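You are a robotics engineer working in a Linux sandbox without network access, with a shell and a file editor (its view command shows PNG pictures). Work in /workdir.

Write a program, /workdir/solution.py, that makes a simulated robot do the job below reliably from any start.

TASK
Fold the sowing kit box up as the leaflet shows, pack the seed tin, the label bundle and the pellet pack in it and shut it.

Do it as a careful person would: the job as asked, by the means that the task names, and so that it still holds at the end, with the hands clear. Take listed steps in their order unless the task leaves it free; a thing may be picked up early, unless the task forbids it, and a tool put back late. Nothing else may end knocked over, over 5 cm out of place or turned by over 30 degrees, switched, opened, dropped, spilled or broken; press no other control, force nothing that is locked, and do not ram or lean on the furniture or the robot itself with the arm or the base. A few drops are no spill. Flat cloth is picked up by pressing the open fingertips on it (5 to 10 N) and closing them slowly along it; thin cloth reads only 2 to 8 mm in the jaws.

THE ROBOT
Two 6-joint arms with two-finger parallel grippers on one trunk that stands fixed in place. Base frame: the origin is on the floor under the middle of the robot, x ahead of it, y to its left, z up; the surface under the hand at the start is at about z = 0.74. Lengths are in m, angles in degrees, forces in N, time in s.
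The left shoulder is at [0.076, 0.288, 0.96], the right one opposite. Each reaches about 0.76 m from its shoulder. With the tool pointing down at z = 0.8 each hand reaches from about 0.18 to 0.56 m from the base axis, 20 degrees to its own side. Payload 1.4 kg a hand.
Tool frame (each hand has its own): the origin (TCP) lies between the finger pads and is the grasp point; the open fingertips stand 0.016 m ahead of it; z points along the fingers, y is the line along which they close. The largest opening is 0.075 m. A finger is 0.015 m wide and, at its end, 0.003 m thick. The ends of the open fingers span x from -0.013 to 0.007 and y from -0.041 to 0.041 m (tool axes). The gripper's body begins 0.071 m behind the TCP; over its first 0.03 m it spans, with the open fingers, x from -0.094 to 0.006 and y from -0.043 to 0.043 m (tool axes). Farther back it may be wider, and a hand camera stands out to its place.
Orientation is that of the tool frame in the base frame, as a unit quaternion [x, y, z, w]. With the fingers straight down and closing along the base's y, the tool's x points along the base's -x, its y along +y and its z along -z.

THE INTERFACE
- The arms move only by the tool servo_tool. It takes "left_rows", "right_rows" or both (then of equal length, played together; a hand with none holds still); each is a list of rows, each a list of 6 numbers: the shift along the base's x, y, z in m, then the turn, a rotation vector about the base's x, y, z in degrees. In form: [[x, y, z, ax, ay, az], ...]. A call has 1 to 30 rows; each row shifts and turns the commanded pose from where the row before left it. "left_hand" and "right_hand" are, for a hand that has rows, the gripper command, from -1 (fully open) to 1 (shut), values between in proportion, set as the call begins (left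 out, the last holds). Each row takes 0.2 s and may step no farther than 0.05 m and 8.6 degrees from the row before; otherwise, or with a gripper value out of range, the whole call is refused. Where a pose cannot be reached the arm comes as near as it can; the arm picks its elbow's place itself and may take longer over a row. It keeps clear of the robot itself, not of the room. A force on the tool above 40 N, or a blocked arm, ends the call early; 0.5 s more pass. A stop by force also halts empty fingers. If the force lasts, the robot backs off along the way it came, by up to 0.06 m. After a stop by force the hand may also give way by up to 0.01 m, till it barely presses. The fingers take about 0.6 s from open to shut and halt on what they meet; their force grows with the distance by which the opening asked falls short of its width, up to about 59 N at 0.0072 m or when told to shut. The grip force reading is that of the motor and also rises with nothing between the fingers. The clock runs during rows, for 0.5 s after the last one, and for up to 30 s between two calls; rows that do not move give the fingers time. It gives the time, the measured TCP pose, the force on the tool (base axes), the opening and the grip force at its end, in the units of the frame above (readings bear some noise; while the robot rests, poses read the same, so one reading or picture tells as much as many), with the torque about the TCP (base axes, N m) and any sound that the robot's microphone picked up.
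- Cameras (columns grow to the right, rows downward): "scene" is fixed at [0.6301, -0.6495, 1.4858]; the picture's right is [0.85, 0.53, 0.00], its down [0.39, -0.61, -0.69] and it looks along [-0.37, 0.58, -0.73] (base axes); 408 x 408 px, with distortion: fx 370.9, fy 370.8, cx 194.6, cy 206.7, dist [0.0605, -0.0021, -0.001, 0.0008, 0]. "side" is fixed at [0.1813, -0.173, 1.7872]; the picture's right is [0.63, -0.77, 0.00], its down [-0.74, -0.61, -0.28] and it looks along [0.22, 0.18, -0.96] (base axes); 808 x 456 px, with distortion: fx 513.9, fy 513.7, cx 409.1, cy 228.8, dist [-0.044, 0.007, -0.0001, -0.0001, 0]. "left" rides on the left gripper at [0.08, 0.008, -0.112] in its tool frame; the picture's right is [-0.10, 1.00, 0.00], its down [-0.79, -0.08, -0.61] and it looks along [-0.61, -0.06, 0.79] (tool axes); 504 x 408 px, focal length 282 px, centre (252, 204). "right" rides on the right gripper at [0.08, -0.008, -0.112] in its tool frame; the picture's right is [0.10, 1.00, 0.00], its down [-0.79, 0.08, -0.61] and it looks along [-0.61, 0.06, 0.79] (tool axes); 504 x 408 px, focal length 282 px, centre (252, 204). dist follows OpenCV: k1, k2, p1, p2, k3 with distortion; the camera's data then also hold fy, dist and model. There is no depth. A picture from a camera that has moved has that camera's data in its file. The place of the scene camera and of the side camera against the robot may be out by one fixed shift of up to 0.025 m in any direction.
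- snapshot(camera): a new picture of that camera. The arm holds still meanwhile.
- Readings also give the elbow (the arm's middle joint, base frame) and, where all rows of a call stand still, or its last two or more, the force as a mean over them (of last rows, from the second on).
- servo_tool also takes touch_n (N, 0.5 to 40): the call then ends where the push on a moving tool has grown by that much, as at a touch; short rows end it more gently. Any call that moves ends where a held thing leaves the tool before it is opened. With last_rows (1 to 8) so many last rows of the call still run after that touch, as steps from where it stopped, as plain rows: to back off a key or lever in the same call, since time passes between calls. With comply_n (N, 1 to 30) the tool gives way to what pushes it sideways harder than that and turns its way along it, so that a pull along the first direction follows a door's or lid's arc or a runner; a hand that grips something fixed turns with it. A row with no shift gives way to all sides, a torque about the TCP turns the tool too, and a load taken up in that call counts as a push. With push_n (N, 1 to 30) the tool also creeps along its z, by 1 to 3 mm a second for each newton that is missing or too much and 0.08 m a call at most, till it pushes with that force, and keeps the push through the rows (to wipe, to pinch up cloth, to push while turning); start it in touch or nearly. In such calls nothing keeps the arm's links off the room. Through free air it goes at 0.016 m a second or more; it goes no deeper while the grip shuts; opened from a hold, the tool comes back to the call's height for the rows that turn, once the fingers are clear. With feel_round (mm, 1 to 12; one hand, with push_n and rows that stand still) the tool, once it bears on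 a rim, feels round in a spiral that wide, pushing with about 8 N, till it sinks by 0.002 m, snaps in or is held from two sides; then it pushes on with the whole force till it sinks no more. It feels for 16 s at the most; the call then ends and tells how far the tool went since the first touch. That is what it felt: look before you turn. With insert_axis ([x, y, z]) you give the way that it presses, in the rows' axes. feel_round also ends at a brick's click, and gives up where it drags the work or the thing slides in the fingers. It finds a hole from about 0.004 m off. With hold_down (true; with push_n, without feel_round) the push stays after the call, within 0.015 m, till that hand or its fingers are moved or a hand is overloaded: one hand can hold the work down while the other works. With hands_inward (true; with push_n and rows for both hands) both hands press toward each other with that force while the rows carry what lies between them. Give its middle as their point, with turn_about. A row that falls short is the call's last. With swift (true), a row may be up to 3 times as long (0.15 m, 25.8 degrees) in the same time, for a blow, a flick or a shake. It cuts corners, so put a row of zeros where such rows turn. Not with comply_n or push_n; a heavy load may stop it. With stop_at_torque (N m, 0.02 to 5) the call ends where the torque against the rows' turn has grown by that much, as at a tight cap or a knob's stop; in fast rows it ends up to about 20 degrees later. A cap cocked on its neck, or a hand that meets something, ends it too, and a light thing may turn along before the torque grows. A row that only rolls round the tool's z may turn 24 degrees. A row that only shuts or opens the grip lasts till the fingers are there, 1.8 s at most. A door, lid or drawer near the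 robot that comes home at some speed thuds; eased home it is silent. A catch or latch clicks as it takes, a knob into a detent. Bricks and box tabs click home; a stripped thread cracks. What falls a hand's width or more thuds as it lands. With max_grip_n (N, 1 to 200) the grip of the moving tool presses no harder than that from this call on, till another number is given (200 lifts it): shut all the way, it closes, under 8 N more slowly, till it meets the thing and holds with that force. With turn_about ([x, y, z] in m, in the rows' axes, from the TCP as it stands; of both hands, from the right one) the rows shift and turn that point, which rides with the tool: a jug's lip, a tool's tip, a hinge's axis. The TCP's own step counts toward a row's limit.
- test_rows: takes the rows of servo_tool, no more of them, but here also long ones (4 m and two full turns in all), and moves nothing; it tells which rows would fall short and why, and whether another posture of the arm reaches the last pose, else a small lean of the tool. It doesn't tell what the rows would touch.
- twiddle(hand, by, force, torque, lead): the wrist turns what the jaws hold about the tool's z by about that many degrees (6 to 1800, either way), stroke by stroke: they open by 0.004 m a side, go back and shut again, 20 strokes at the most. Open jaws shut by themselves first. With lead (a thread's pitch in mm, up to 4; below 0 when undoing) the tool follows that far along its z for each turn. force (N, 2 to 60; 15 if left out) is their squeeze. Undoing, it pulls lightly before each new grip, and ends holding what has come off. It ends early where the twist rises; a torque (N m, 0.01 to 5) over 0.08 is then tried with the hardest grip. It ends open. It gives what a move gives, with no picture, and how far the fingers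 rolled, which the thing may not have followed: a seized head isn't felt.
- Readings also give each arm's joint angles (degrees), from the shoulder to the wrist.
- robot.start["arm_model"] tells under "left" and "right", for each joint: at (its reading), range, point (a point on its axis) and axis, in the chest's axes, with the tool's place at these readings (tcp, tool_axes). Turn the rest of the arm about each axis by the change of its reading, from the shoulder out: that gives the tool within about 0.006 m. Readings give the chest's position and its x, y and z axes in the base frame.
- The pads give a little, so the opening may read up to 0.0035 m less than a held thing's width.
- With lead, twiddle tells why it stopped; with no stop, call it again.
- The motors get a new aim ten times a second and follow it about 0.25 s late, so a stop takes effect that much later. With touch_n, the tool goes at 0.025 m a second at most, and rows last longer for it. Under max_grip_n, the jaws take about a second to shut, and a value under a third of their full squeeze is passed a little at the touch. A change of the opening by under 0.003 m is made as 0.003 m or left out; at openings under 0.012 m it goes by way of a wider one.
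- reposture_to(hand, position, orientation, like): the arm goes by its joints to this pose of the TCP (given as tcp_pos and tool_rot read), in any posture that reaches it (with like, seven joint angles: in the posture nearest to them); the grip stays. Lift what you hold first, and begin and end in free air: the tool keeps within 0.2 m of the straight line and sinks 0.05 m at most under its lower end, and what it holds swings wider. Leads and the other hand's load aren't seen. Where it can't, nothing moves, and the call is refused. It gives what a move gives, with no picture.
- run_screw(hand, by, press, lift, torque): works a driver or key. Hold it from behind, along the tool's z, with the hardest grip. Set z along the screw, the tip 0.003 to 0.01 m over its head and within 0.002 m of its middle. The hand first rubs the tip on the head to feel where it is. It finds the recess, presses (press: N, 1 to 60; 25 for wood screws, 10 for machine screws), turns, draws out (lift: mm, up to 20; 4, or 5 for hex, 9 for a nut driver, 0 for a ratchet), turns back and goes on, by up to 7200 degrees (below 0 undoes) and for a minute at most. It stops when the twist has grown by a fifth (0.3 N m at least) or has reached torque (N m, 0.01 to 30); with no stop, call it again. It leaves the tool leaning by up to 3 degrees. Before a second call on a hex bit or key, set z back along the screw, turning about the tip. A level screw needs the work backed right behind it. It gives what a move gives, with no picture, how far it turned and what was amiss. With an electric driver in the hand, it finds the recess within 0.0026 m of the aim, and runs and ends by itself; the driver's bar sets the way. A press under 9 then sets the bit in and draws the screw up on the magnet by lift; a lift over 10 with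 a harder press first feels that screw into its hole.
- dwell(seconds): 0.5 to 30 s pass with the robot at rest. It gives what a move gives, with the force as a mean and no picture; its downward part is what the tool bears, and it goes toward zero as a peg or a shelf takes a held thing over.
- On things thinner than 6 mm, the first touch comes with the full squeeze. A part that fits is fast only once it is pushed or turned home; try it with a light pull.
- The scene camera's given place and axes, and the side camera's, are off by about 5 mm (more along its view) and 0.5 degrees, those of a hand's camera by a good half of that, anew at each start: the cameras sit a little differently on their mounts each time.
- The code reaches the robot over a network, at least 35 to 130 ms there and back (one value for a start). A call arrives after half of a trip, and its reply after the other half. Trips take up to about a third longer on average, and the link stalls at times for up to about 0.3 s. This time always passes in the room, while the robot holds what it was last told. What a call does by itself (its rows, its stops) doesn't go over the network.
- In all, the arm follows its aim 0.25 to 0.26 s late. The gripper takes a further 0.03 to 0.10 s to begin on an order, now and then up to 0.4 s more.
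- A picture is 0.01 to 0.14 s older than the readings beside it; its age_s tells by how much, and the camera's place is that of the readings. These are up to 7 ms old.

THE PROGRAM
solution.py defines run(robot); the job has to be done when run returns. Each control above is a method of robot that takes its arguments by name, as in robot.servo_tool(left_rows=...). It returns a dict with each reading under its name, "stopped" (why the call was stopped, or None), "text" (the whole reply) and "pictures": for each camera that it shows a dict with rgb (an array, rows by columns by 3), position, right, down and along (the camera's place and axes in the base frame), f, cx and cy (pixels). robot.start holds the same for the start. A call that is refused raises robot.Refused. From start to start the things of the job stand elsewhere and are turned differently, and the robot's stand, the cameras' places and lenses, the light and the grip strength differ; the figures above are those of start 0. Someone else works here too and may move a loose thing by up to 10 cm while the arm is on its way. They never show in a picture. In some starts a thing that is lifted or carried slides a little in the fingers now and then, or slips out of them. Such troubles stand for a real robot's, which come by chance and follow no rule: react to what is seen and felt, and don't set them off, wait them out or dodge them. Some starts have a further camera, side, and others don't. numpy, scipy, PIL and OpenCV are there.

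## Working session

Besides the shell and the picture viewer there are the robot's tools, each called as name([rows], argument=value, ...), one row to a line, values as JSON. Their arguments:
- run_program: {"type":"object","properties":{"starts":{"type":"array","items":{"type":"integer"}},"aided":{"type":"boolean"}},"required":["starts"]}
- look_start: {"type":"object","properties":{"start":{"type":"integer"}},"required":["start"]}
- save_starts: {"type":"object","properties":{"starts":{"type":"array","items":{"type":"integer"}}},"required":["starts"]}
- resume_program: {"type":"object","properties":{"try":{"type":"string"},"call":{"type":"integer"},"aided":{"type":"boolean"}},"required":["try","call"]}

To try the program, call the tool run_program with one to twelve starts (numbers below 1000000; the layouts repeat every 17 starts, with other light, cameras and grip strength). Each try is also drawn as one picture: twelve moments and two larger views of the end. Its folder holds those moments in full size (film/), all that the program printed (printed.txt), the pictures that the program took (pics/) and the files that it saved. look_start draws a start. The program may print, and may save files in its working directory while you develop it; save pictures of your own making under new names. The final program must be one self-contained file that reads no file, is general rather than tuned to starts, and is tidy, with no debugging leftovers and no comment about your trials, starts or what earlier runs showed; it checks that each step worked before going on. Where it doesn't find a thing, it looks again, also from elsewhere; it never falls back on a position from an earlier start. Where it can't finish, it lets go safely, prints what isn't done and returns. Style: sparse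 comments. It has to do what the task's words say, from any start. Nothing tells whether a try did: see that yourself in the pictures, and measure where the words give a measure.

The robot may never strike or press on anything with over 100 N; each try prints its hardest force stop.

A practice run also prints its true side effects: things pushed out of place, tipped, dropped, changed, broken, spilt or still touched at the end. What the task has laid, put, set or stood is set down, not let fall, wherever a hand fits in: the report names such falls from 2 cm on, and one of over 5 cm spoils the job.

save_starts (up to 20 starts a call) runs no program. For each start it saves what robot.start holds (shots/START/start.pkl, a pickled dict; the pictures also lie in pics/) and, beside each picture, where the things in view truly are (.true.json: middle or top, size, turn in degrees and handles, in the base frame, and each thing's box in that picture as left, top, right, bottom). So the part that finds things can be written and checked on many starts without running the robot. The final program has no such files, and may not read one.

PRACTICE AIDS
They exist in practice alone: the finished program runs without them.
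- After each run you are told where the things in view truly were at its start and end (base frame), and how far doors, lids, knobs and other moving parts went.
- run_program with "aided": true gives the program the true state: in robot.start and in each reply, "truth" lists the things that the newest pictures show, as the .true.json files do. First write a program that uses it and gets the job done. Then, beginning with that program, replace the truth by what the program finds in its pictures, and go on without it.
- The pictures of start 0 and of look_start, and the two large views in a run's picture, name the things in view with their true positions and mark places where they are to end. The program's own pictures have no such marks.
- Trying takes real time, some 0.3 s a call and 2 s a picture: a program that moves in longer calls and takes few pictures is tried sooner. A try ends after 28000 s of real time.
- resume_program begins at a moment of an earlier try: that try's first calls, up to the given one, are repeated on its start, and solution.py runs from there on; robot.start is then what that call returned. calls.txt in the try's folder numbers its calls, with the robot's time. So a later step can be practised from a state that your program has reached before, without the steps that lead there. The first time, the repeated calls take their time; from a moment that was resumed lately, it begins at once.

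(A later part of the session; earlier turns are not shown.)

run_program(starts=[0,4,8,13,16,6], aided=true)

```text
start 0: the program ran to its end; ended at 1476 s after 892 calls; force stops 0; side effects: none; picture: runs/063_start0/film.png
truly, at the start (base frame, m): sowing kit box middle [0.406, 0.093, 0.741], turned 16.0 degrees; seed tin middle [0.613, -0.158, 0.75], turned 118.0 degrees; sowing kit box inside top [0.406, 0.094, 0.743], turned 16.0 degrees; label bundle middle [0.431, -0.2, 0.749], turned -17.0 degrees; pellet pack middle [0.342, -0.332, 0.75], turned -178.0 degrees; sowing kit box left side middle [0.305, 0.063, 0.741], turned to -0.0 degrees (shut 90.0, open 0.0); sowing kit box left back ear middle [0.277, 0.159, 0.741], turned to 0.0 degrees (shut 90.0, open 0.0); sowing kit box left front ear middle [0.334, -0.036, 0.741], turned to -0.0 degrees (shut 90.0, open 0.0); sowing kit box back wall middle [0.378, 0.189, 0.741], turned to -0.0 degrees (shut 90.0, open 0.0); sowing kit box front wall middle [0.435, -0.004, 0.741], turned to -0.0 degrees (shut 90.0, open 0.0); sowing kit box wall top middle [0.442, -0.03, 0.741], turned to -0.0 degrees (shut 90.0, open 0.0); sowing kit box inner wall middle [0.45, -0.056, 0.741], turned to 0.0 degrees (shut 90.0, open 0.0); sowing kit box right side middle [0.508, 0.122, 0.741], turned to -0.0 degrees (shut 90.0, open 0.0); sowing kit box left lid wing middle [0.258, 0.257, 0.741], turned to 0.0 degrees (shut 90.0, open 0.0); sowing kit box lid middle [0.351, 0.281, 0.741], turned to 0.0 degrees (shut 90.0, open 0.0); sowing kit box right back ear middle [0.479, 0.218, 0.741], turned to 0.0 degrees (shut 90.0, open 0.0)
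truly, at the end (base frame, m): sowing kit box middle [0.404, -0.038, 0.741], turned 1.0 degrees; seed tin middle [0.613, -0.158, 0.75], turned 118.0 degrees; sowing kit box inside top [0.404, -0.036, 0.743], turned 1.0 degrees; label bundle middle [0.487, -0.34, 0.749], turned -2.0 degrees; pellet pack middle [0.342, -0.382, 0.75], turned 179.0 degrees; sowing kit box lid flap middle [0.402, 0.249, 0.742], turned to 0.3 degrees (shut 90.0, open 0.0); sowing kit box wall top middle [0.405, -0.143, 0.783], turned to 53.8 degrees (shut 90.0, open 0.0); sowing kit box left lid wing middle [0.307, 0.16, 0.742], turned to 0.5 degrees (shut 90.0, open 0.0); sowing kit box inner wall middle [0.405, -0.12, 0.793], turned to 57.0 degrees (shut 90.0, open 0.0); sowing kit box lid middle [0.402, 0.158, 0.742], turned to -0.0 degrees (shut 90.0, open 0.0); sowing kit box front wall middle [0.405, -0.13, 0.761], turned to 51.9 degrees (shut 90.0, open 0.0); sowing kit box left front ear middle [0.351, -0.114, 0.767], turned to 85.2 degrees (shut 90.0, open 0.0); sowing kit box right lid wing middle [0.498, 0.162, 0.742], turned to 0.8 degrees (shut 90.0, open 0.0); sowing kit box right front ear middle [0.457, -0.112, 0.766], turned to 87.1 degrees (shut 90.0, open 0.0); sowing kit box back wall middle [0.403, 0.063, 0.742], turned to 0.0 degrees (shut 90.0, open 0.0); sowing kit box left back ear middle [0.347, 0.042, 0.767], turned to 74.1 degrees (shut 90.0, open 0.0)
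truly, parts that move: sowing kit box left side turns from 90 (shut) to 0 (open) degrees: -0 at the start, -0 to 160 on the way, 87.2 at the end; sowing kit box left back ear turns from 90 (shut) to 0 (open) degrees: 0 at the start, -74.1 to 159.5 on the way, 74.1 at the end; sowing kit box left front ear turns from 90 (shut) to 0 (open) degrees: -0 at the start, -74.1 to 159.5 on the way, 85.2 at the end; sowing kit box back wall turns from 90 (shut) to 0 (open) degrees: -0 at the start, -13.1 to 3.1 on the way, 0 at the end; sowing kit box front wall turns from 90 (shut) to 0 (open) degrees: -0 at the start, -0.3 to 90.7 on the way, 51.9 at the end; sowing kit box wall top turns from 90 (shut) to 0 (open) degrees: -0 at the start, -0.7 to 97.2 on the way, 53.8 at the end; sowing kit box inner wall turns from 90 (shut) to 0 (open) degrees: 0 at the start, 0 to 97.7 on the way, 57 at the end; sowing kit box right side turns from 90 (shut) to 0 (open) degrees: -0 at the start, -0 to 152.6 on the way, 89.6 at the end

start 4: the program ran to its end; ended at 1713 s after 1001 calls; force stops 3, the hardest at 40 N; side effects: none; picture: runs/063_start4/film.png
truly, at the start (base frame, m): sowing kit box middle [0.396, 0.126, 0.741], turned -4.0 degrees; seed tin middle [0.64, -0.06, 0.75], turned 154.0 degrees; sowing kit box inside top [0.396, 0.128, 0.743], turned -4.0 degrees; label bundle middle [0.54, -0.19, 0.749], turned 154.0 degrees; pellet pack middle [0.535, -0.094, 0.75], turned -54.0 degrees; sowing kit box left side middle [0.29, 0.133, 0.741], turned to -0.0 degrees (shut 90.0, open 0.0); sowing kit box inner wall middle [0.385, -0.029, 0.741], turned to 0.0 degrees (shut 90.0, open 0.0); sowing kit box left back ear middle [0.297, 0.233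, 0.741], turned to 0.0 degrees (shut 90.0, open 0.0); sowing kit box wall top middle [0.387, -0.002, 0.741], turned to -0.0 degrees (shut 90.0, open 0.0); sowing kit box left front ear middle [0.283, 0.031, 0.741], turned to -0.0 degrees (shut 90.0, open 0.0); sowing kit box back wall middle [0.402, 0.227, 0.741], turned to -0.0 degrees (shut 90.0, open 0.0); sowing kit box front wall middle [0.389, 0.025, 0.741], turned to -0.0 degrees (shut 90.0, open 0.0); sowing kit box left lid wing middle [0.314, 0.331, 0.741], turned to 0.0 degrees (shut 90.0, open 0.0); sowing kit box right front ear middle [0.494, 0.017, 0.741], turned to -0.0 degrees (shut 90.0, open 0.0); sowing kit box lid middle [0.409, 0.322, 0.741], turned to 0.0 degrees (shut 90.0, open 0.0); sowing kit box right side middle [0.501, 0.119, 0.741], turned to -0.0 degrees (shut 90.0, open 0.0)
truly, at the end (base frame, m): sowing kit box middle [0.436, -0.037, 0.741], turned 3.0 degrees; seed tin middle [0.64, -0.06, 0.75], turned 154.0 degrees; sowing kit box inside top [0.436, -0.035, 0.743], turned 3.0 degrees; label bundle middle [0.498, -0.28, 0.749], turned -180.0 degrees; pellet pack middle [0.377, -0.316, 0.75], turned -90.0 degrees; sowing kit box lid flap middle [0.423, 0.25, 0.742], turned to 0.0 degrees (shut 90.0, open 0.0); sowing kit box inner wall middle [0.442, -0.157, 0.781], turned to 66.0 degrees (shut 90.0, open 0.0); sowing kit box wall top middle [0.442, -0.162, 0.756], turned to 29.2 degrees (shut 90.0, open 0.0); sowing kit box left lid wing middle [0.332, 0.158, 0.742], turned to 0.1 degrees (shut 90.0, open 0.0); sowing kit box lid middle [0.427, 0.159, 0.742], turned to -0.1 degrees (shut 90.0, open 0.0); sowing kit box left front ear middle [0.385, -0.118, 0.768], turned to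 79.4 degrees (shut 90.0, open 0.0); sowing kit box front wall middle [0.441, -0.137, 0.748], turned to 14.7 degrees (shut 90.0, open 0.0); sowing kit box right lid wing middle [0.522, 0.167, 0.742], turned to 0.4 degrees (shut 90.0, open 0.0); sowing kit box right front ear middle [0.495, -0.112, 0.768], turned to 80.0 degrees (shut 90.0, open 0.0); sowing kit box left back ear middle [0.374, 0.044, 0.768], turned to 67.9 degrees (shut 90.0, open 0.0); sowing kit box left side middle [0.353, -0.041, 0.766], turned to 84.5 degrees (shut 90.0, open 0.0)
truly, parts that move: sowing kit box left side turns from 90 (shut) to 0 (open) degrees: -0 at the start, -0 to 160.9 on the way, 84.5 at the end; sowing kit box inner wall turns from 90 (shut) to 0 (open) degrees: 0 at the start, 0 to 121.7 on the way, 66 at the end; sowing kit box left back ear turns from 90 (shut) to 0 (open) degrees: 0 at the start, -68.4 to 136.3 on the way, 67.9 at the end; sowing kit box wall top turns from 90 (shut) to 0 (open) degrees: -0 at the start, -0.6 to 58.9 on the way, 29.2 at the end; sowing kit box left front ear turns from 90 (shut) to 0 (open) degrees: -0 at the start, -68.1 to 152.8 on the way, 79.4 at the end; sowing kit box back wall turns from 90 (shut) to 0 (open) degrees: -0 at the start, -1.2 to 4.1 on the way, 0.1 at the end; sowing kit box front wall turns from 90 (shut) to 0 (open) degrees: -0 at the start, -0.8 to 92.1 on the way, 14.7 at the end; sowing kit box left lid wing turns from 90 (shut) to 0 (open) degrees: 0 at the start, 0 to 0.3 on the way, 0.1 at the end

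start 8: the program ran to its end; ended at 387 s after 183 calls; force stops 0; side effects: none; picture: runs/063_start8/film.png
truly, at the start (base frame, m): sowing kit box middle [0.313, 0.242, 0.741], turned -22.0 degrees; seed tin middle [0.494, 0.183, 0.75], turned 12.0 degrees; sowing kit box inside top [0.313, 0.244, 0.743], turned -22.0 degrees; label bundle middle [0.395, -0.089, 0.749], turned 75.0 degrees; pellet pack middle [0.293, -0.036, 0.75], turned -24.0 degrees; sowing kit box back wall middle [0.351, 0.336, 0.741], turned to -0.0 degrees (shut 90.0, open 0.0); sowing kit box lid middle [0.387, 0.424, 0.741], turned to 0.0 degrees (shut 90.0, open 0.0); sowing kit box left back ear middle [0.253, 0.375, 0.741], turned to 0.0 degrees (shut 90.0, open 0.0); sowing kit box right back ear middle [0.448, 0.295, 0.741], turned to 0.0 degrees (shut 90.0, open 0.0); sowing kit box left lid wing middle [0.3, 0.463, 0.741], turned to 0.0 degrees (shut 90.0, open 0.0); sowing kit box right lid wing middle [0.476, 0.391, 0.741], turned to 0.0 degrees (shut 90.0, open 0.0); sowing kit box left side middle [0.215, 0.282, 0.741], turned to -0.0 degrees (shut 90.0, open 0.0); sowing kit box right side middle [0.411, 0.202, 0.741], turned to -0.0 degrees (shut 90.0, open 0.0); sowing kit box lid flap middle [0.421, 0.508, 0.741], turned to 0.0 degrees (shut 90.0, open 0.0); sowing kit box front wall middle [0.275, 0.149, 0.741], turned to -0.0 degrees (shut 90.0, open 0.0); sowing kit box left front ear middle [0.176, 0.187, 0.741], turned to -0.0 degrees (shut 90.0, open 0.0)
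truly, at the end (base frame, m): sowing kit box middle [0.313, 0.242, 0.741], turned -22.0 degrees; seed tin middle [0.573, 0.118, 0.75], turned 14.0 degrees; sowing kit box inside top [0.313, 0.244, 0.743], turned -22.0 degrees; label bundle middle [0.387, -0.28, 0.749], turned 0.0 degrees; pellet pack middle [0.293, -0.036, 0.75], turned -24.0 degrees; sowing kit box back wall middle [0.351, 0.336, 0.741], turned to -0.0 degrees (shut 90.0, open 0.0); sowing kit box lid middle [0.387, 0.424, 0.741], turned to 0.0 degrees (shut 90.0, open 0.0); sowing kit box left lid wing middle [0.3, 0.463, 0.741], turned to 0.0 degrees (shut 90.0, open 0.0); sowing kit box left back ear middle [0.253, 0.375, 0.741], turned to 0.0 degrees (shut 90.0, open 0.0); sowing kit box right lid wing middle [0.476, 0.391, 0.741], turned to 0.0 degrees (shut 90.0, open 0.0); sowing kit box right back ear middle [0.448, 0.295, 0.741], turned to 0.0 degrees (shut 90.0, open 0.0); sowing kit box lid flap middle [0.421, 0.508, 0.741], turned to 0.0 degrees (shut 90.0, open 0.0); sowing kit box left side middle [0.215, 0.282, 0.741], turned to -0.0 degrees (shut 90.0, open 0.0); sowing kit box right side middle [0.411, 0.202, 0.741], turned to -0.0 degrees (shut 90.0, open 0.0); leaflet middle [0.667, 0.349, 0.873], turned -83.0 degrees; sowing kit box front wall middle [0.275, 0.149, 0.741], turned to -0.0 degrees (shut 90.0, open 0.0)
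truly, parts that move: sowing kit box back wall turns from 90 (shut) to 0 (open) degrees: -0 at the start, -0 to -0 on the way, -0 at the end; sowing kit box lid turns from 90 (shut) to 0 (open) degrees: 0 at the start, 0 to 0 on the way, 0 at the end; sowing kit box left back ear turns from 90 (shut) to 0 (open) degrees: 0 at the start, 0 to 0 on the way, 0 at the end; sowing kit box right back ear turns from 90 (shut) to 0 (open) degrees: 0 at the start, 0 to 0 on the way, 0 at the end; sowing kit box left lid wing turns from 90 (shut) to 0 (open) degrees: 0 at the start, 0 to 0 on the way, 0 at the end; sowing kit box right lid wing turns from 90 (shut) to 0 (open) degrees: 0 at the start, 0 to 0 on the way, 0 at the end; sowing kit box left side turns from 90 (shut) to 0 (open) degrees: -0 at the start, -0 to -0 on the way, -0 at the end; sowing kit box right side turns from 90 (shut) to 0 (open) degrees: -0 at the start, -0 to -0 on the way, -0 at the end

start 13: the program ran to its end; ended at 254 s after 132 calls; force stops 0; side effects: kit box on the floor; picture: runs/063_start13/film.png
truly, at the start (base frame, m): sowing kit box middle [0.459, 0.148, 0.741], turned 18.0 degrees; seed tin middle [0.531, -0.086, 0.75], turned 12.0 degrees; sowing kit box inside top [0.459, 0.15, 0.743], turned 18.0 degrees; label bundle middle [0.753, -0.137, 0.749], turned -131.0 degrees; pellet pack middle [0.559, -0.287, 0.75], turned -12.0 degrees; sowing kit box left side middle [0.359, 0.115, 0.741], turned to 0.0 degrees (shut 90.0, open 0.0); sowing kit box left back ear middle [0.327, 0.21, 0.741], turned to 0.0 degrees (shut 90.0, open 0.0); sowing kit box left front ear middle [0.391, 0.018, 0.741], turned to -0.0 degrees (shut 90.0, open 0.0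); sowing kit box back wall middle [0.427, 0.244, 0.741], turned to -0.0 degrees (shut 90.0, open 0.0); sowing kit box left lid wing middle [0.306, 0.307, 0.741], turned to 0.0 degrees (shut 90.0, open 0.0); sowing kit box front wall middle [0.491, 0.053, 0.741], turned to -0.0 degrees (shut 90.0, open 0.0); sowing kit box wall top middle [0.5, 0.027, 0.741], turned to -0.0 degrees (shut 90.0, open 0.0); sowing kit box lid middle [0.397, 0.335, 0.741], turned to -0.0 degrees (shut 90.0, open 0.0); sowing kit box inner wall middle [0.508, 0.001, 0.741], turned to 0.0 degrees (shut 90.0, open 0.0); sowing kit box right side middle [0.559, 0.182, 0.741], turned to -0.0 degrees (shut 90.0, open 0.0); sowing kit box right back ear middle [0.528, 0.277, 0.741], turned to 0.0 degrees (shut 90.0, open 0.0)
truly, at the end (base frame, m): sowing kit box middle [0.137, -0.279, 0.033], turned 139.0 degrees; seed tin middle [0.432, -0.299, 0.75], turned 26.0 degrees; sowing kit box inside top [0.138, -0.277, 0.032], turned 139.0 degrees; label bundle middle [0.753, -0.137, 0.749], turned -131.0 degrees; pellet pack middle [0.559, -0.287, 0.75], turned -12.0 degrees
truly, parts that move: sowing kit box left side turns from 90 (shut) to 0 (open) degrees: 0 at the start, -0.8 to 1.9 on the way, -0.8 at the end; sowing kit box left back ear turns from 90 (shut) to 0 (open) degrees: 0 at the start, 0 to 0.2 on the way, 0.2 at the end; sowing kit box left front ear turns from 90 (shut) to 0 (open) degrees: -0 at the start, -0 to 0.3 on the way, 0.3 at the end; sowing kit box back wall turns from 90 (shut) to 0 (open) degrees: -0 at the start, -0.1 to 0.1 on the way, -0.1 at the end; sowing kit box left lid wing turns from 90 (shut) to 0 (open) degrees: 0 at the start, 0 to 0.3 on the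 way, 0.3 at the end; sowing kit box front wall turns from 90 (shut) to 0 (open) degrees: -0 at the start, -0 to 0.2 on the way, 0.2 at the end; sowing kit box wall top turns from 90 (shut) to 0 (open) degrees: -0 at the start, -0.1 to -0 on the way, -0 at the end; sowing kit box lid turns from 90 (shut) to 0 (open) degrees: -0 at the start, -0.3 to 0.1 on the way, -0.3 at the end

start 16: the program ran to its end; ended at 803 s after 381 calls; force stops 0; side effects: none; picture: runs/063_start16/film.png
truly, at the start (base frame, m): sowing kit box middle [0.342, 0.128, 0.741], turned 167.0 degrees; seed tin middle [0.546, -0.12, 0.75], turned -90.0 degrees; sowing kit box inside top [0.342, 0.126, 0.743], turned 167.0 degrees; label bundle middle [0.344, -0.275, 0.749], turned 112.0 degrees; pellet pack middle [0.564, -0.232, 0.75], turned 14.0 degrees; sowing kit box right side middle [0.239, 0.152, 0.741], turned to -0.0 degrees (shut 90.0, open 0.0); sowing kit box lid flap middle [0.277, -0.152, 0.741], turned to 0.0 degrees (shut 90.0, open 0.0); sowing kit box left lid wing middle [0.39, -0.088, 0.741], turned to 0.0 degrees (shut 90.0, open 0.0); sowing kit box back wall middle [0.319, 0.03, 0.741], turned to -0.0 degrees (shut 90.0, open 0.0); sowing kit box right back ear middle [0.217, 0.054, 0.741], turned to 0.0 degrees (shut 90.0, open 0.0); sowing kit box front wall middle [0.365, 0.226, 0.741], turned to -0.0 degrees (shut 90.0, open 0.0); sowing kit box lid middle [0.298, -0.063, 0.741], turned to 0.0 degrees (shut 90.0, open 0.0); sowing kit box left side middle [0.445, 0.104, 0.741], turned to -0.0 degrees (shut 90.0, open 0.0); sowing kit box right front ear middle [0.263, 0.252, 0.741], turned to -0.0 degrees (shut 90.0, open 0.0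); sowing kit box wall top middle [0.371, 0.253, 0.741], turned to -0.0 degrees (shut 90.0, open 0.0); sowing kit box left back ear middle [0.422, 0.007, 0.741], turned to 0.0 degrees (shut 90.0, open 0.0)
truly, at the end (base frame, m): sowing kit box middle [0.387, 0.055, 0.742], turned 178.0 degrees; seed tin middle [0.455, -0.34, 0.75], turned -109.0 degrees; sowing kit box inside top [0.387, 0.053, 0.743], turned 178.0 degrees; label bundle middle [0.346, -0.318, 0.749], turned -180.0 degrees; pellet pack middle [0.352, -0.396, 0.75], turned 0.0 degrees; sowing kit box lid flap middle [0.375, -0.232, 0.742], turned to 0.2 degrees (shut 90.0, open 0.0); sowing kit box inner wall middle [0.394, 0.21, 0.742], turned to 0.1 degrees (shut 90.0, open 0.0); sowing kit box wall top middle [0.393, 0.183, 0.742], turned to -0.1 degrees (shut 90.0, open 0.0); sowing kit box front wall middle [0.392, 0.156, 0.742], turned to 0.3 degrees (shut 90.0, open 0.0); sowing kit box right front ear middle [0.286, 0.162, 0.742], turned to 0.2 degrees (shut 90.0, open 0.0); sowing kit box lid middle [0.379, -0.141, 0.742], turned to -0.1 degrees (shut 90.0, open 0.0); sowing kit box right lid wing middle [0.283, -0.14, 0.742], turned to 0.3 degrees (shut 90.0, open 0.0); sowing kit box left lid wing middle [0.474, -0.148, 0.742], turned to 0.3 degrees (shut 90.0, open 0.0); sowing kit box left front ear middle [0.497, 0.153, 0.742], turned to 1.3 degrees (shut 90.0, open 0.0); sowing kit box right side middle [0.282, 0.059, 0.742], turned to 0.0 degrees (shut 90.0, open 0.0); sowing kit box back wall middle [0.383, -0.046, 0.742], turned to 0.1 degrees (shut 90.0, open 0.0)
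truly, parts that move: sowing kit box right side turns from 90 (shut) to 0 (open) degrees: -0 at the start, -0 to -0 on the way, 0 at the end; sowing kit box lid flap turns from 90 (shut) to 0 (open) degrees: 0 at the start, 0 to 0.3 on the way, 0.2 at the end; sowing kit box left lid wing turns from 90 (shut) to 0 (open) degrees: 0 at the start, 0 to 0.3 on the way, 0.3 at the end; sowing kit box back wall turns from 90 (shut) to 0 (open) degrees: -0 at the start, -0.1 to 0.1 on the way, 0.1 at the end; sowing kit box right back ear turns from 90 (shut) to 0 (open) degrees: 0 at the start, 0 to 0.7 on the way, 0.4 at the end; sowing kit box front wall turns from 90 (shut) to 0 (open) degrees: -0 at the start, -0 to 0.4 on the way, 0.3 at the end; sowing kit box lid turns from 90 (shut) to 0 (open) degrees: 0 at the start, -0.1 to 0 on the way, -0.1 at the end; sowing kit box left side turns from 90 (shut) to 0 (open) degrees: -0 at the start, -0.2 to 2.2 on the way, -0 at the end

start 6: the program ran to its end; ended at 553 s after 277 calls; force stops 0; side effects: none; picture: runs/063_start6/film.png
truly, at the start (base frame, m): sowing kit box middle [0.45, 0.149, 0.741], turned -21.0 degrees; seed tin middle [0.719, -0.104, 0.75], turned 8.0 degrees; sowing kit box inside top [0.451, 0.15, 0.743], turned -21.0 degrees; label bundle middle [0.641, -0.238, 0.749], turned 179.0 degrees; pellet pack middle [0.483, -0.146, 0.75], turned -46.0 degrees; sowing kit box left front ear middle [0.315, 0.09, 0.741], turned to -0.0 degrees (shut 90.0, open 0.0); sowing kit box left side middle [0.351, 0.186, 0.741], turned to -0.0 degrees (shut 90.0, open 0.0); sowing kit box front wall middle [0.415, 0.054, 0.741], turned to -0.0 degrees (shut 90.0, open 0.0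); sowing kit box inner wall middle [0.396, 0.003, 0.741], turned to 0.0 degrees (shut 90.0, open 0.0); sowing kit box wall top middle [0.405, 0.029, 0.741], turned to -0.0 degrees (shut 90.0, open 0.0); sowing kit box left back ear middle [0.387, 0.279, 0.741], turned to 0.0 degrees (shut 90.0, open 0.0); sowing kit box right front ear middle [0.513, 0.016, 0.741], turned to -0.0 degrees (shut 90.0, open 0.0); sowing kit box back wall middle [0.486, 0.243, 0.741], turned to -0.0 degrees (shut 90.0, open 0.0); sowing kit box right side middle [0.549, 0.111, 0.741], turned to -0.0 degrees (shut 90.0, open 0.0); sowing kit box left lid wing middle [0.431, 0.369, 0.741], turned to 0.0 degrees (shut 90.0, open 0.0); sowing kit box right back ear middle [0.584, 0.205, 0.741], turned to 0.0 degrees (shut 90.0, open 0.0)
truly, at the end (base frame, m): sowing kit box middle [0.4, -0.054, 0.742], turned -4.0 degrees; seed tin middle [0.719, -0.104, 0.75], turned 8.0 degrees; sowing kit box inside top [0.4, -0.052, 0.743], turned -4.0 degrees; label bundle middle [0.641, -0.238, 0.749], turned 179.0 degrees; pellet pack middle [0.459, -0.299, 0.75], turned 0.0 degrees; sowing kit box lid flap middle [0.418, 0.233, 0.742], turned to 0.3 degrees (shut 90.0, open 0.0); sowing kit box inner wall middle [0.391, -0.209, 0.742], turned to -0.0 degrees (shut 90.0, open 0.0); sowing kit box wall top middle [0.392, -0.182, 0.742], turned to -0.1 degrees (shut 90.0, open 0.0); sowing kit box front wall middle [0.394, -0.155, 0.742], turned to 0.3 degrees (shut 90.0, open 0.0); sowing kit box left front ear middle [0.289, -0.15, 0.747], turned to -0.1 degrees (shut 90.0, open 0.0); sowing kit box left lid wing middle [0.318, 0.151, 0.742], turned to 0.4 degrees (shut 90.0, open 0.0); sowing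 kit box lid middle [0.413, 0.142, 0.741], turned to 0.0 degrees (shut 90.0, open 0.0); sowing kit box right front ear middle [0.499, -0.163, 0.742], turned to 0.9 degrees (shut 90.0, open 0.0); sowing kit box right lid wing middle [0.508, 0.139, 0.742], turned to 0.4 degrees (shut 90.0, open 0.0); sowing kit box left side middle [0.295, -0.047, 0.747], turned to 13.8 degrees (shut 90.0, open 0.0); sowing kit box left back ear middle [0.302, 0.053, 0.747], turned to 0.3 degrees (shut 90.0, open 0.0)
truly, parts that move: sowing kit box left front ear turns from 90 (shut) to 0 (open) degrees: -0 at the start, -0.1 to 0.2 on the way, -0.1 at the end; sowing kit box left side turns from 90 (shut) to 0 (open) degrees: -0 at the start, -0 to 43.9 on the way, 13.8 at the end; sowing kit box front wall turns from 90 (shut) to 0 (open) degrees: -0 at the start, -0 to 1 on the way, 0.3 at the end; sowing kit box inner wall turns from 90 (shut) to 0 (open) degrees: 0 at the start, 0 to 0.2 on the way, -0 at the end; sowing kit box wall top turns from 90 (shut) to 0 (open) degrees: -0 at the start, -0.1 to -0 on the way, -0.1 at the end; sowing kit box left back ear turns from 90 (shut) to 0 (open) degrees: 0 at the start, 0 to 0.5 on the way, 0.3 at the end; sowing kit box right front ear turns from 90 (shut) to 0 (open) degrees: -0 at the start, -0 to 1.2 on the way, 0.9 at the end; sowing kit box back wall turns from 90 (shut) to 0 (open) degrees: -0 at the start, -0.2 to 0.1 on the way, -0 at the end
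```

```bash
cd /workdir; W=170 ./ss 063_start13 063_start8; W=150 ./ss 063_start6 | tail -42
```

```text
=== 063_start13
locate 1.19
SURVEY #22 t52 cpu4.7 box 462 148 18.5 err 2.6 -0.2 0.4  ed tin[3 -1] bundle[-3 -6]-1 t pack[2 -1]-8
  leaflet [0.751 -0.000] [0.780 0.423] near 0.318 right -0.446 home [0.418 -0.040 0.000] rig [0.8 0.6 -0.1 -4.3 -1.7 1.0 -17.9 0.9 3.7] [-0.6 0.1 -0.3 -0.2 1.2 0.9 -3.6 0
STEP put the seed tin aside 1
carry seed tin right [-0.22 -0.13 0.97] to [440 -300 740] 45
HOVER #25 t58 cpu0.0 box 462 148 18.5 err 2.6 -0.2 0.4  ed tin[4 1] bundle[-3 -6]-1 t pack[2 -1]-8
  held 52.0
LOOK #44 t89 cpu0.2 box 461 148 18.3 err 2.1 0.1 0.2  ed tin[8 -1] bundle[-3 -6]2
STEP slide the box within reach 1
shift 70.5 [-22 -94 -9] left [1 261 3] [-0.00 -0.00 1.00] right [10 -144 3] [-0.18 -0.18 0.97]
LOOK #62 t125 cpu0.2 box 437 50 8.9 err 2.5 -0.1 -0.0  ed tin[8 -1] bundle[-3 -6]2
STEP slide the box within reach 2
shift 71.1 [-19 -90 -9] left [-1 261 3] [-0.00 -0.00 1.00] right [7 -144 3] [-0.00 -0.00 1.00]
LOOK #79 t156 cpu0.2 box 417 -42 -0.0 err 1.8 0.1 -0.0  ed tin[8 -1] bundle[-3 -6]2
STEP measure the blank 1
CALIBRATE #99 t203 cpu1.2 box 416 -43 -0.1 err 1.1 -0.6 -0.1  ed tin[8 -1] bundle[-3 -6]2 t pack[1 1]0
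  rig [0.9 0.6 0.0 -4.2 -1.7 1.0 -17.3 1.0 3.8 0.2 -0.7 -2.2 -0.7 0.8 -0.1 0.1 0.1] [-0.7 0.3 -0.4 -0.2 1.4 1.0 -3.8 0.6 -2.7 -0.2 -0.7 2.4 -1.5 -1.5 -0.1 0.5 0.2]
STEP lift the left side 1
lift left side right 1 30 42 [-75.5 -0.0 3.0]
  shut 0.0 expected 54.8
  rolled 0.0
#113 R[51 -185 -42] w66 f[-1 -0 1]  stopped in row 15 (right hand): the arm was blocked (arm near the robot's body); the commanded pose is now the measured on
TROUBLE stopped in row 15 (right hand): the arm was blocked (arm near the robot's body); the commanded pose is now the measured one
LOOK #122 t240 cpu0.5 box 372 -24 -4.4 err 234.8 254.8 -144.4 LS=-1?(-11) bundle[-3 -6]2
STEP put the seed tin aside 2
carry seed tin right [-0.00 -0.00 1.00] to [460 -340 740] 0
HOVER #126 t246 cpu0.0 box 137 -279 140.0 err 0.0 0.0 1.0 LS=-1?(-11) bundle[-3 -6]2 t pack[1 1]0 MISSING seed tin
TROUBLE the seed tin is gone
LOOK #130 t252 cpu0.3 box 137 -279 140.0 err 0.0 0.0 0.0 LS=-1?(-11) MISSING seed tin
FAILED put the seed tin aside no way to reach a viewpoint
=== 063_start8
locate 0.83
SURVEY #22 t52 cpu4.5 box 312 242 -22.0 err -1.2 0.5 0.0  ed tin[1 1] bundle[2 8]-1 MISSING pellet pack
  leaflet [0.592 0.127] [0.547 0.552] near 0.152 right -0.346 home [0.385 -0.040 0.000] rig [-0.2 0.3 -0.2 -0.5 1.1 2.0 -3.5 -0.2 0.5] [-0.0 0.1 -0.0 0.2 0.5 0.5 0.1 -1.6
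STEP find the pellet pack 1
SEARCH #38 t92 cpu0.4 box 312 242 -22.0 err -1.2 0.5 0.0  ed tin[3 0] bundle[5 4]0 t pack[1 -2]0
STEP put the seed tin aside 1
carry seed tin left [-0.40 -0.29 0.87] to [580 120 740] 0
HOVER #41 t98 cpu0.0 box 312 242 -22.0 err -1.2 0.5 0.0  ed tin[3 3] bundle[5 4]0 t pack[1 -2]0
  held 52.0
LOOK #61 t136 cpu0.2 box 313 242 -22.1 err -0.5 -0.4 -0.0  ed tin[7 2]
STEP put the label bundle aside 1
carry label bundle right [-0.00 -0.00 1.00] to [400 -280 740] 0
HOVER #65 t146 cpu0.1 box 313 242 -22.1 err -0.5 -0.4 0.0  ed tin[7 2] bundle[4 13]0 t pack[-1 -1]5
  held 19.9
LOOK #83 t179 cpu0.2 box 313 241 -22.1 err -0.4 -0.7 -0.0  bundle[13 -2]3
STEP put the pellet pack aside 1
carry pellet pack right [0.24 -0.10 0.97] to [260 -300 740] 180
HOVER #87 t187 cpu0.1 box 313 241 -22.1 err -0.4 -0.7 -0.0  ed tin[4 0] bundle[13 -2]3 MISSING pellet pack
TROUBLE the pellet pack is gone
LOOK #95 t204 cpu0.2 box 313 241 -22.0 err -0.4 -0.7 0.0  bundle[13 -5]8
STEP put the pellet pack aside 2
carry pellet pack right [0.24 -0.09 0.97] to [260 -300 740] 180
HOVER #99 t212 cpu0.1 box 313 241 -22.0 err -0.4 -0.7 0.1  ed tin[4 1] bundle[13 -5]8 MISSING pellet pack
TROUBLE the pellet pack is gone
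LOOK #107 t228 cpu0.2 box 313 241 -22.0 err -0.4 -0.8 0.0  bundle[13 -4]3
STEP put the pellet pack aside 3
carry pellet pack right [0.25 -0.08 0.97] to [260 -300 740] 180
HOVER #111 t236 cpu0.0 box 313 241 -22.0 err -0.4 -0.8 0.0  ed tin[4 1] bundle[13 -4]3 MISSING pellet pack
TROUBLE the pellet pack is gone
LOOK #119 t253 cpu0.2 box 313 241 -22.0 err 0.1 -0.6 0.0  bundle[14 -4]-1
STEP put the pellet pack aside 4
carry pellet pack right [0.25 -0.07 0.97] to [260 -300 740] 180
HOVER #123 t261 cpu0.1 box 313 241 -22.0 err 0.1 -0.6 0.0  ed tin[5 1] bundle[14 -4]-1 MISSING pellet pack
TROUBLE the pellet pack is gone
LOOK #131 t277 cpu0.3 box 313 242 -22.0 err -0.5 -0.5 0.0  bundle[13 -3]9
STEP put the pellet pack aside 5
carry pellet pack right [0.25 -0.08 0.97] to [260 -300 740] 180
HOVER #135 t285 cpu0.1 box 313 242 -22.0 err -0.5 -0.5 0.0  ed tin[4 1] bundle[13 -3]9 MISSING pellet pack
TROUBLE the pellet pack is gone
LOOK #143 t302 cpu0.3 box 312 241 -22.0 err -0.6 -0.5 0.0  bundle[13 -5]11
STEP put the pellet pack aside 6
carry pellet pack right [0.24 -0.09 0.97] to [260 -300 740] 180
HOVER #147 t310 cpu0.1 box 312 241 -22.0 err -0.6 -0.5 0.0  ed tin[4 1] bundle[13 -5]11 MISSING pellet pack
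TROUBLE the pellet pack is gone
LOOK #155 t327 cpu0.2 box 312 241 -22.0 err -0.5 -0.5 0.0  bundle[13 -3]5
STEP put the pellet pack aside 7
carry pellet pack right [0.24 -0.09 0.97] to [260 -300 740] 180
HOVER #159 t335 cpu0.1 box 312 241 -22.0 err -0.5 -0.5 0.0  ed tin[4 1] bundle[13 -3]5 MISSING pellet pack
TROUBLE the pellet pack is gone
LOOK #167 t352 cpu0.3 box 313 241 -22.0 err -0.2 -0.8 0.0  bundle[12 -3]5
STEP put the pellet pack aside 8
carry pellet pack right [0.24 -0.10 0.97] to [260 -300 740] 180
HOVER #171 t360 cpu0.1 box 313 241 -22.0 err -0.2 -0.8 0.0  ed tin[5 1] bundle[12 -3]5 MISSING pellet pack
TROUBLE the pellet pack is gone
LOOK #179 t377 cpu0.3 box 312 241 -22.0 err -0.5 -0.5 0.0  bundle[12 -2]3
FAILED put the pellet pack aside every try failed
LOOK #115 t239 cpu0.4 box 414 -48 1.1 err -0.1 -1.4 0.0 LS=13
STEP lift the right side 1
lift right side right -1 -30 48 [75.5 -0.0 3.0]
  shut 31.3 expected 54.8
  rolled 0.0
LOOK #135 t278 cpu0.5 box 413 -49 0.6 err -1.0 -1.0 0.3 LS=13
STEP lift the right side 2
lift right side right -1 -30 48 [75.5 -0.0 3.0]
  shut 33.5 expected 54.8
  rolled 0.0
LOOK #154 t316 cpu0.5 box 415 -50 0.4 err -1.4 -1.3 0.2 LS=13 RS=0(-2)
STEP lift the right side 3
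lift right side right -1 -30 48 [75.5 -0.0 3.0]
  shut 31.7 expected 54.8
  rolled 0.0
LOOK #173 t354 cpu0.5 box 414 -51 -0.1 err -0.9 -1.4 0.1 LS=14
STEP lift the right side 4
lift right side right -1 -20 48 [75.5 -30.0 3.0]
  shut 32.9 expected 54.8
  rolled 0.0
LOOK #192 t392 cpu0.5 box 411 -52 -0.7 err -0.8 -1.3 0.4 LS=14 RS=-0(-2) bundle[-6 -1]0
STEP lift the right side 5
lift right side right -1 -20 48 [75.5 -30.0 3.0]
  shut 32.2 expected 54.8
  rolled 0.0
LOOK #210 t430 cpu0.5 box 406 -53 -1.7 err -1.6 -1.2 0.3 LS=14
STEP lift the right side 6
lift right side right -1 -20 48 [75.5 -30.0 3.0]
  shut 32.9 expected 54.8
  rolled 0.0
LOOK #233 t470 cpu0.5 box 402 -54 -2.6 err -1.8 -0.7 0.3 LS=14
STEP lift the right side 7
lift right side right -1 -20 48 [75.5 -30.0 3.0]
  shut 33.3 expected 54.8
  rolled 0.0
LOOK #253 t507 cpu0.5 box 399 -54 -3.2 err -1.4 -0.5 -0.1 LS=14 RS=0(-2)
STEP lift the right side 8
lift right side right -1 -20 48 [75.5 0.0 3.0]
  shut 34.2 expected 54.8
  rolled 0.0
LOOK #273 t546 cpu0.5 box 399 -55 -3.5 err -1.3 -1.0 0.4 LS=14 RS=0(-2)
FAILED lift the right side every try failed
```

```bash
cd /workdir; ./oe 063_start13 | sed -n '/STEP lift the left side 1/,/STEP put the seed tin aside 2/p' | cut -c1-220; for s in 0 4 16; do echo == $s; grep -E "^lift|shut|rolled|^LOOK" runs/063_start$s/out.txt | sed -n '/^lift/,$p' | awk '/^lift/{printf "\n%s",$0;next} /shut|rolled/{printf "%s",$0;f=1;next} f&&/^LOOK/{sub(/.*err [-0-9.]+ [-0-9.]+ [-0-9.]+/,""); printf " %s",substr($0,1,40);f=0}'; echo; done
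```

```text
STEP lift the left side 1
lift left side right 1 30 42 [-75.5 -0.0 3.0]
#100 R[-111 3 62] w66 f[-1 -1 0]
#101 R[-111 5 13] w66 f[0 0 0]
#102 R[-110 3 10] w66 f[1 1 -1]
#103 R[-108 4 12] w66 f[1 0 1]
#104 R[-111 2 4] w66 f[0 -1 -3]
#105 R[-114 -1 1] w66 f[2 1 -19]
#106 R[-108 -1 1] w54 f[1 0 -18]  box 414 -42 -0.1
#107 R[-108 -1 2] w43 f[2 0 -18] LS=1
#108 R[-110 -1 2] w39 f[3 2 -20] LS=2
#109 R[-113 -1 3] w32 f[1 0 -16] LS=0
#110 R[-52 -22 -34] w11 f[2 0 -1] LS=-1 box 280 -46 34.5 tilt48
#111 R[-21 -237 -35] w0 f[0 0 1]  box 70 -247 135.0 tilt143 heard: thud
#112 R[31 -216 -35] w0 f[0 0 0]  box 137 -279 140.0 tilt166
  shut 0.0 expected 54.8
  rolled 0.0
#113 R[51 -185 -42] w66 f[-1 0 1]  stopped in row 15 (right hand): the arm was blocked (arm near the robot's body); the commanded pose is now the measured on
TROUBLE stopped in row 15 (right hand): the arm was blocked (arm near the robot's body); the commanded pose is now the measured one
#114 L[252 -659 254] w0 f[1 1 0]
#115 R[51 -185 -42] w66 f[0 -1 0]
#116 R[49 -183 -36] w66 f[0 1 0]  right hand out of reach, approached as far as the arm can: row 1 (row 1: the arm would meet the robot's body; short by 0.004 m and 0.0 degrees) GAP 0.420 trunk -0.010
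#117 R[-225 -80 158] w66 f[-1 0 0]
#118 reposture right [-0.8 0.6 -2.0] None
#119 R[-53 -167 212] w0 f[-1 0 -1]
#121 L[129 -385 214] w0 f[0 -1 0]
LOOK #122 t240 cpu0.5 box 372 -24 -4.4 err 234.8 254.8 -144.4 LS=-1?(-11) bundle[-3 -6]2
STEP put the seed tin aside 2
== 0

lift left side right 1 0 42 [-75.5 -30.0 3.0]  shut 40.7 expected 54.8  rolled 40.3  LS=16 bundle[11 -2]-0
lift right side right -1 -10 48 [75.5 -30.0 3.0]  shut 37.4 expected 54.8  rolled 37.0  LS=16 RS=16(-2) bundle[10 -1]0
lift inner wall right -1 -10 48 [-20.0 -128.0 3.0]  shut 36.3 expected 49.8  rolled 36.3  IW=20 LS=86 LFE=-35 LBE=-35 RS=90 RFE=-
== 4

lift left side right 1 20 42 [-75.5 -30.0 3.0]  shut 33.7 expected 54.8  LS=0(+3)
lift left side right 1 20 42 [-75.5 0.0 3.0]  shut 63.6 expected 54.8  rolled 0.0  LS=0(+2)
lift left side right 1 10 42 [-75.5 -30.0 3.0]  shut 55.8 expected 54.8  rolled 0.0  
lift left side right 1 10 42 [-75.5 0.0 3.0]  shut 49.3 expected 54.8  rolled 43.5  LS=18(-2)
lift right side right -1 -30 48 [75.5 -30.0 3.0]  shut 34.0 expected 54.8  rolled 0.0  LS=18
lift right side right -1 -30 48 [75.5 -30.0 3.0]  shut 33.7 expected 54.8  rolled 0.0  LS=18 bundle[-6 -1]1
lift right side right -1 -30 48 [75.5 -30.0 3.0]  shut 33.7 expected 54.8  LS=18
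lift right side right 1 0 55 [75.5 -30.0 3.0]  shut 45.9 expected 54.8  rolled 23.1  LS=18 RS=26(+6)
lift inner wall right -1 -10 48 [-20.0 -128.0 3.0]  shut 39.1 expected 49.8  rolled 38.8  IW=20 LS=92 LFE=-34 LBE=-34 RS=85 RFE=-
== 16

lift left side left 1 10 48 [-75.5 -30.0 3.0]  shut 0.0 expected 54.8  rolled 0.0  LS=-0(-2) bundle[-8 -1]9
lift left side left 1 10 48 [-75.5 -30.0 3.0]  shut 0.0 expected 54.8  rolled 0.0   bundle[-9 -2]-9
lift left side left 1 10 48 [-75.5 -30.0 3.0]  shut 0.0 expected 54.8  rolled 0.0   bundle[-8 -4]-8
lift left side left 1 10 48 [-75.5 -30.0 3.0]  shut 0.0 expected 54.8  rolled 0.0   bundle[-9 -2]-9
lift left side left 1 10 48 [-75.5 -30.0 3.0]  shut 0.0 expected 54.8  rolled 0.0   bundle[-8 -3]-8
lift left side left 1 10 48 [-75.5 -30.0 3.0]  shut 0.0 expected 54.8  rolled 0.0   bundle[-9 -2]-11
lift left side left 1 10 48 [-75.5 -30.0 3.0]  shut 0.0 expected 54.8  rolled 0.0   bundle[-9 -2]-11
lift left side left 1 10 48 [-75.5 -30.0 3.0]  shut 0.8 expected 54.8  rolled 0.8   bundle[-8 -3]-10
```

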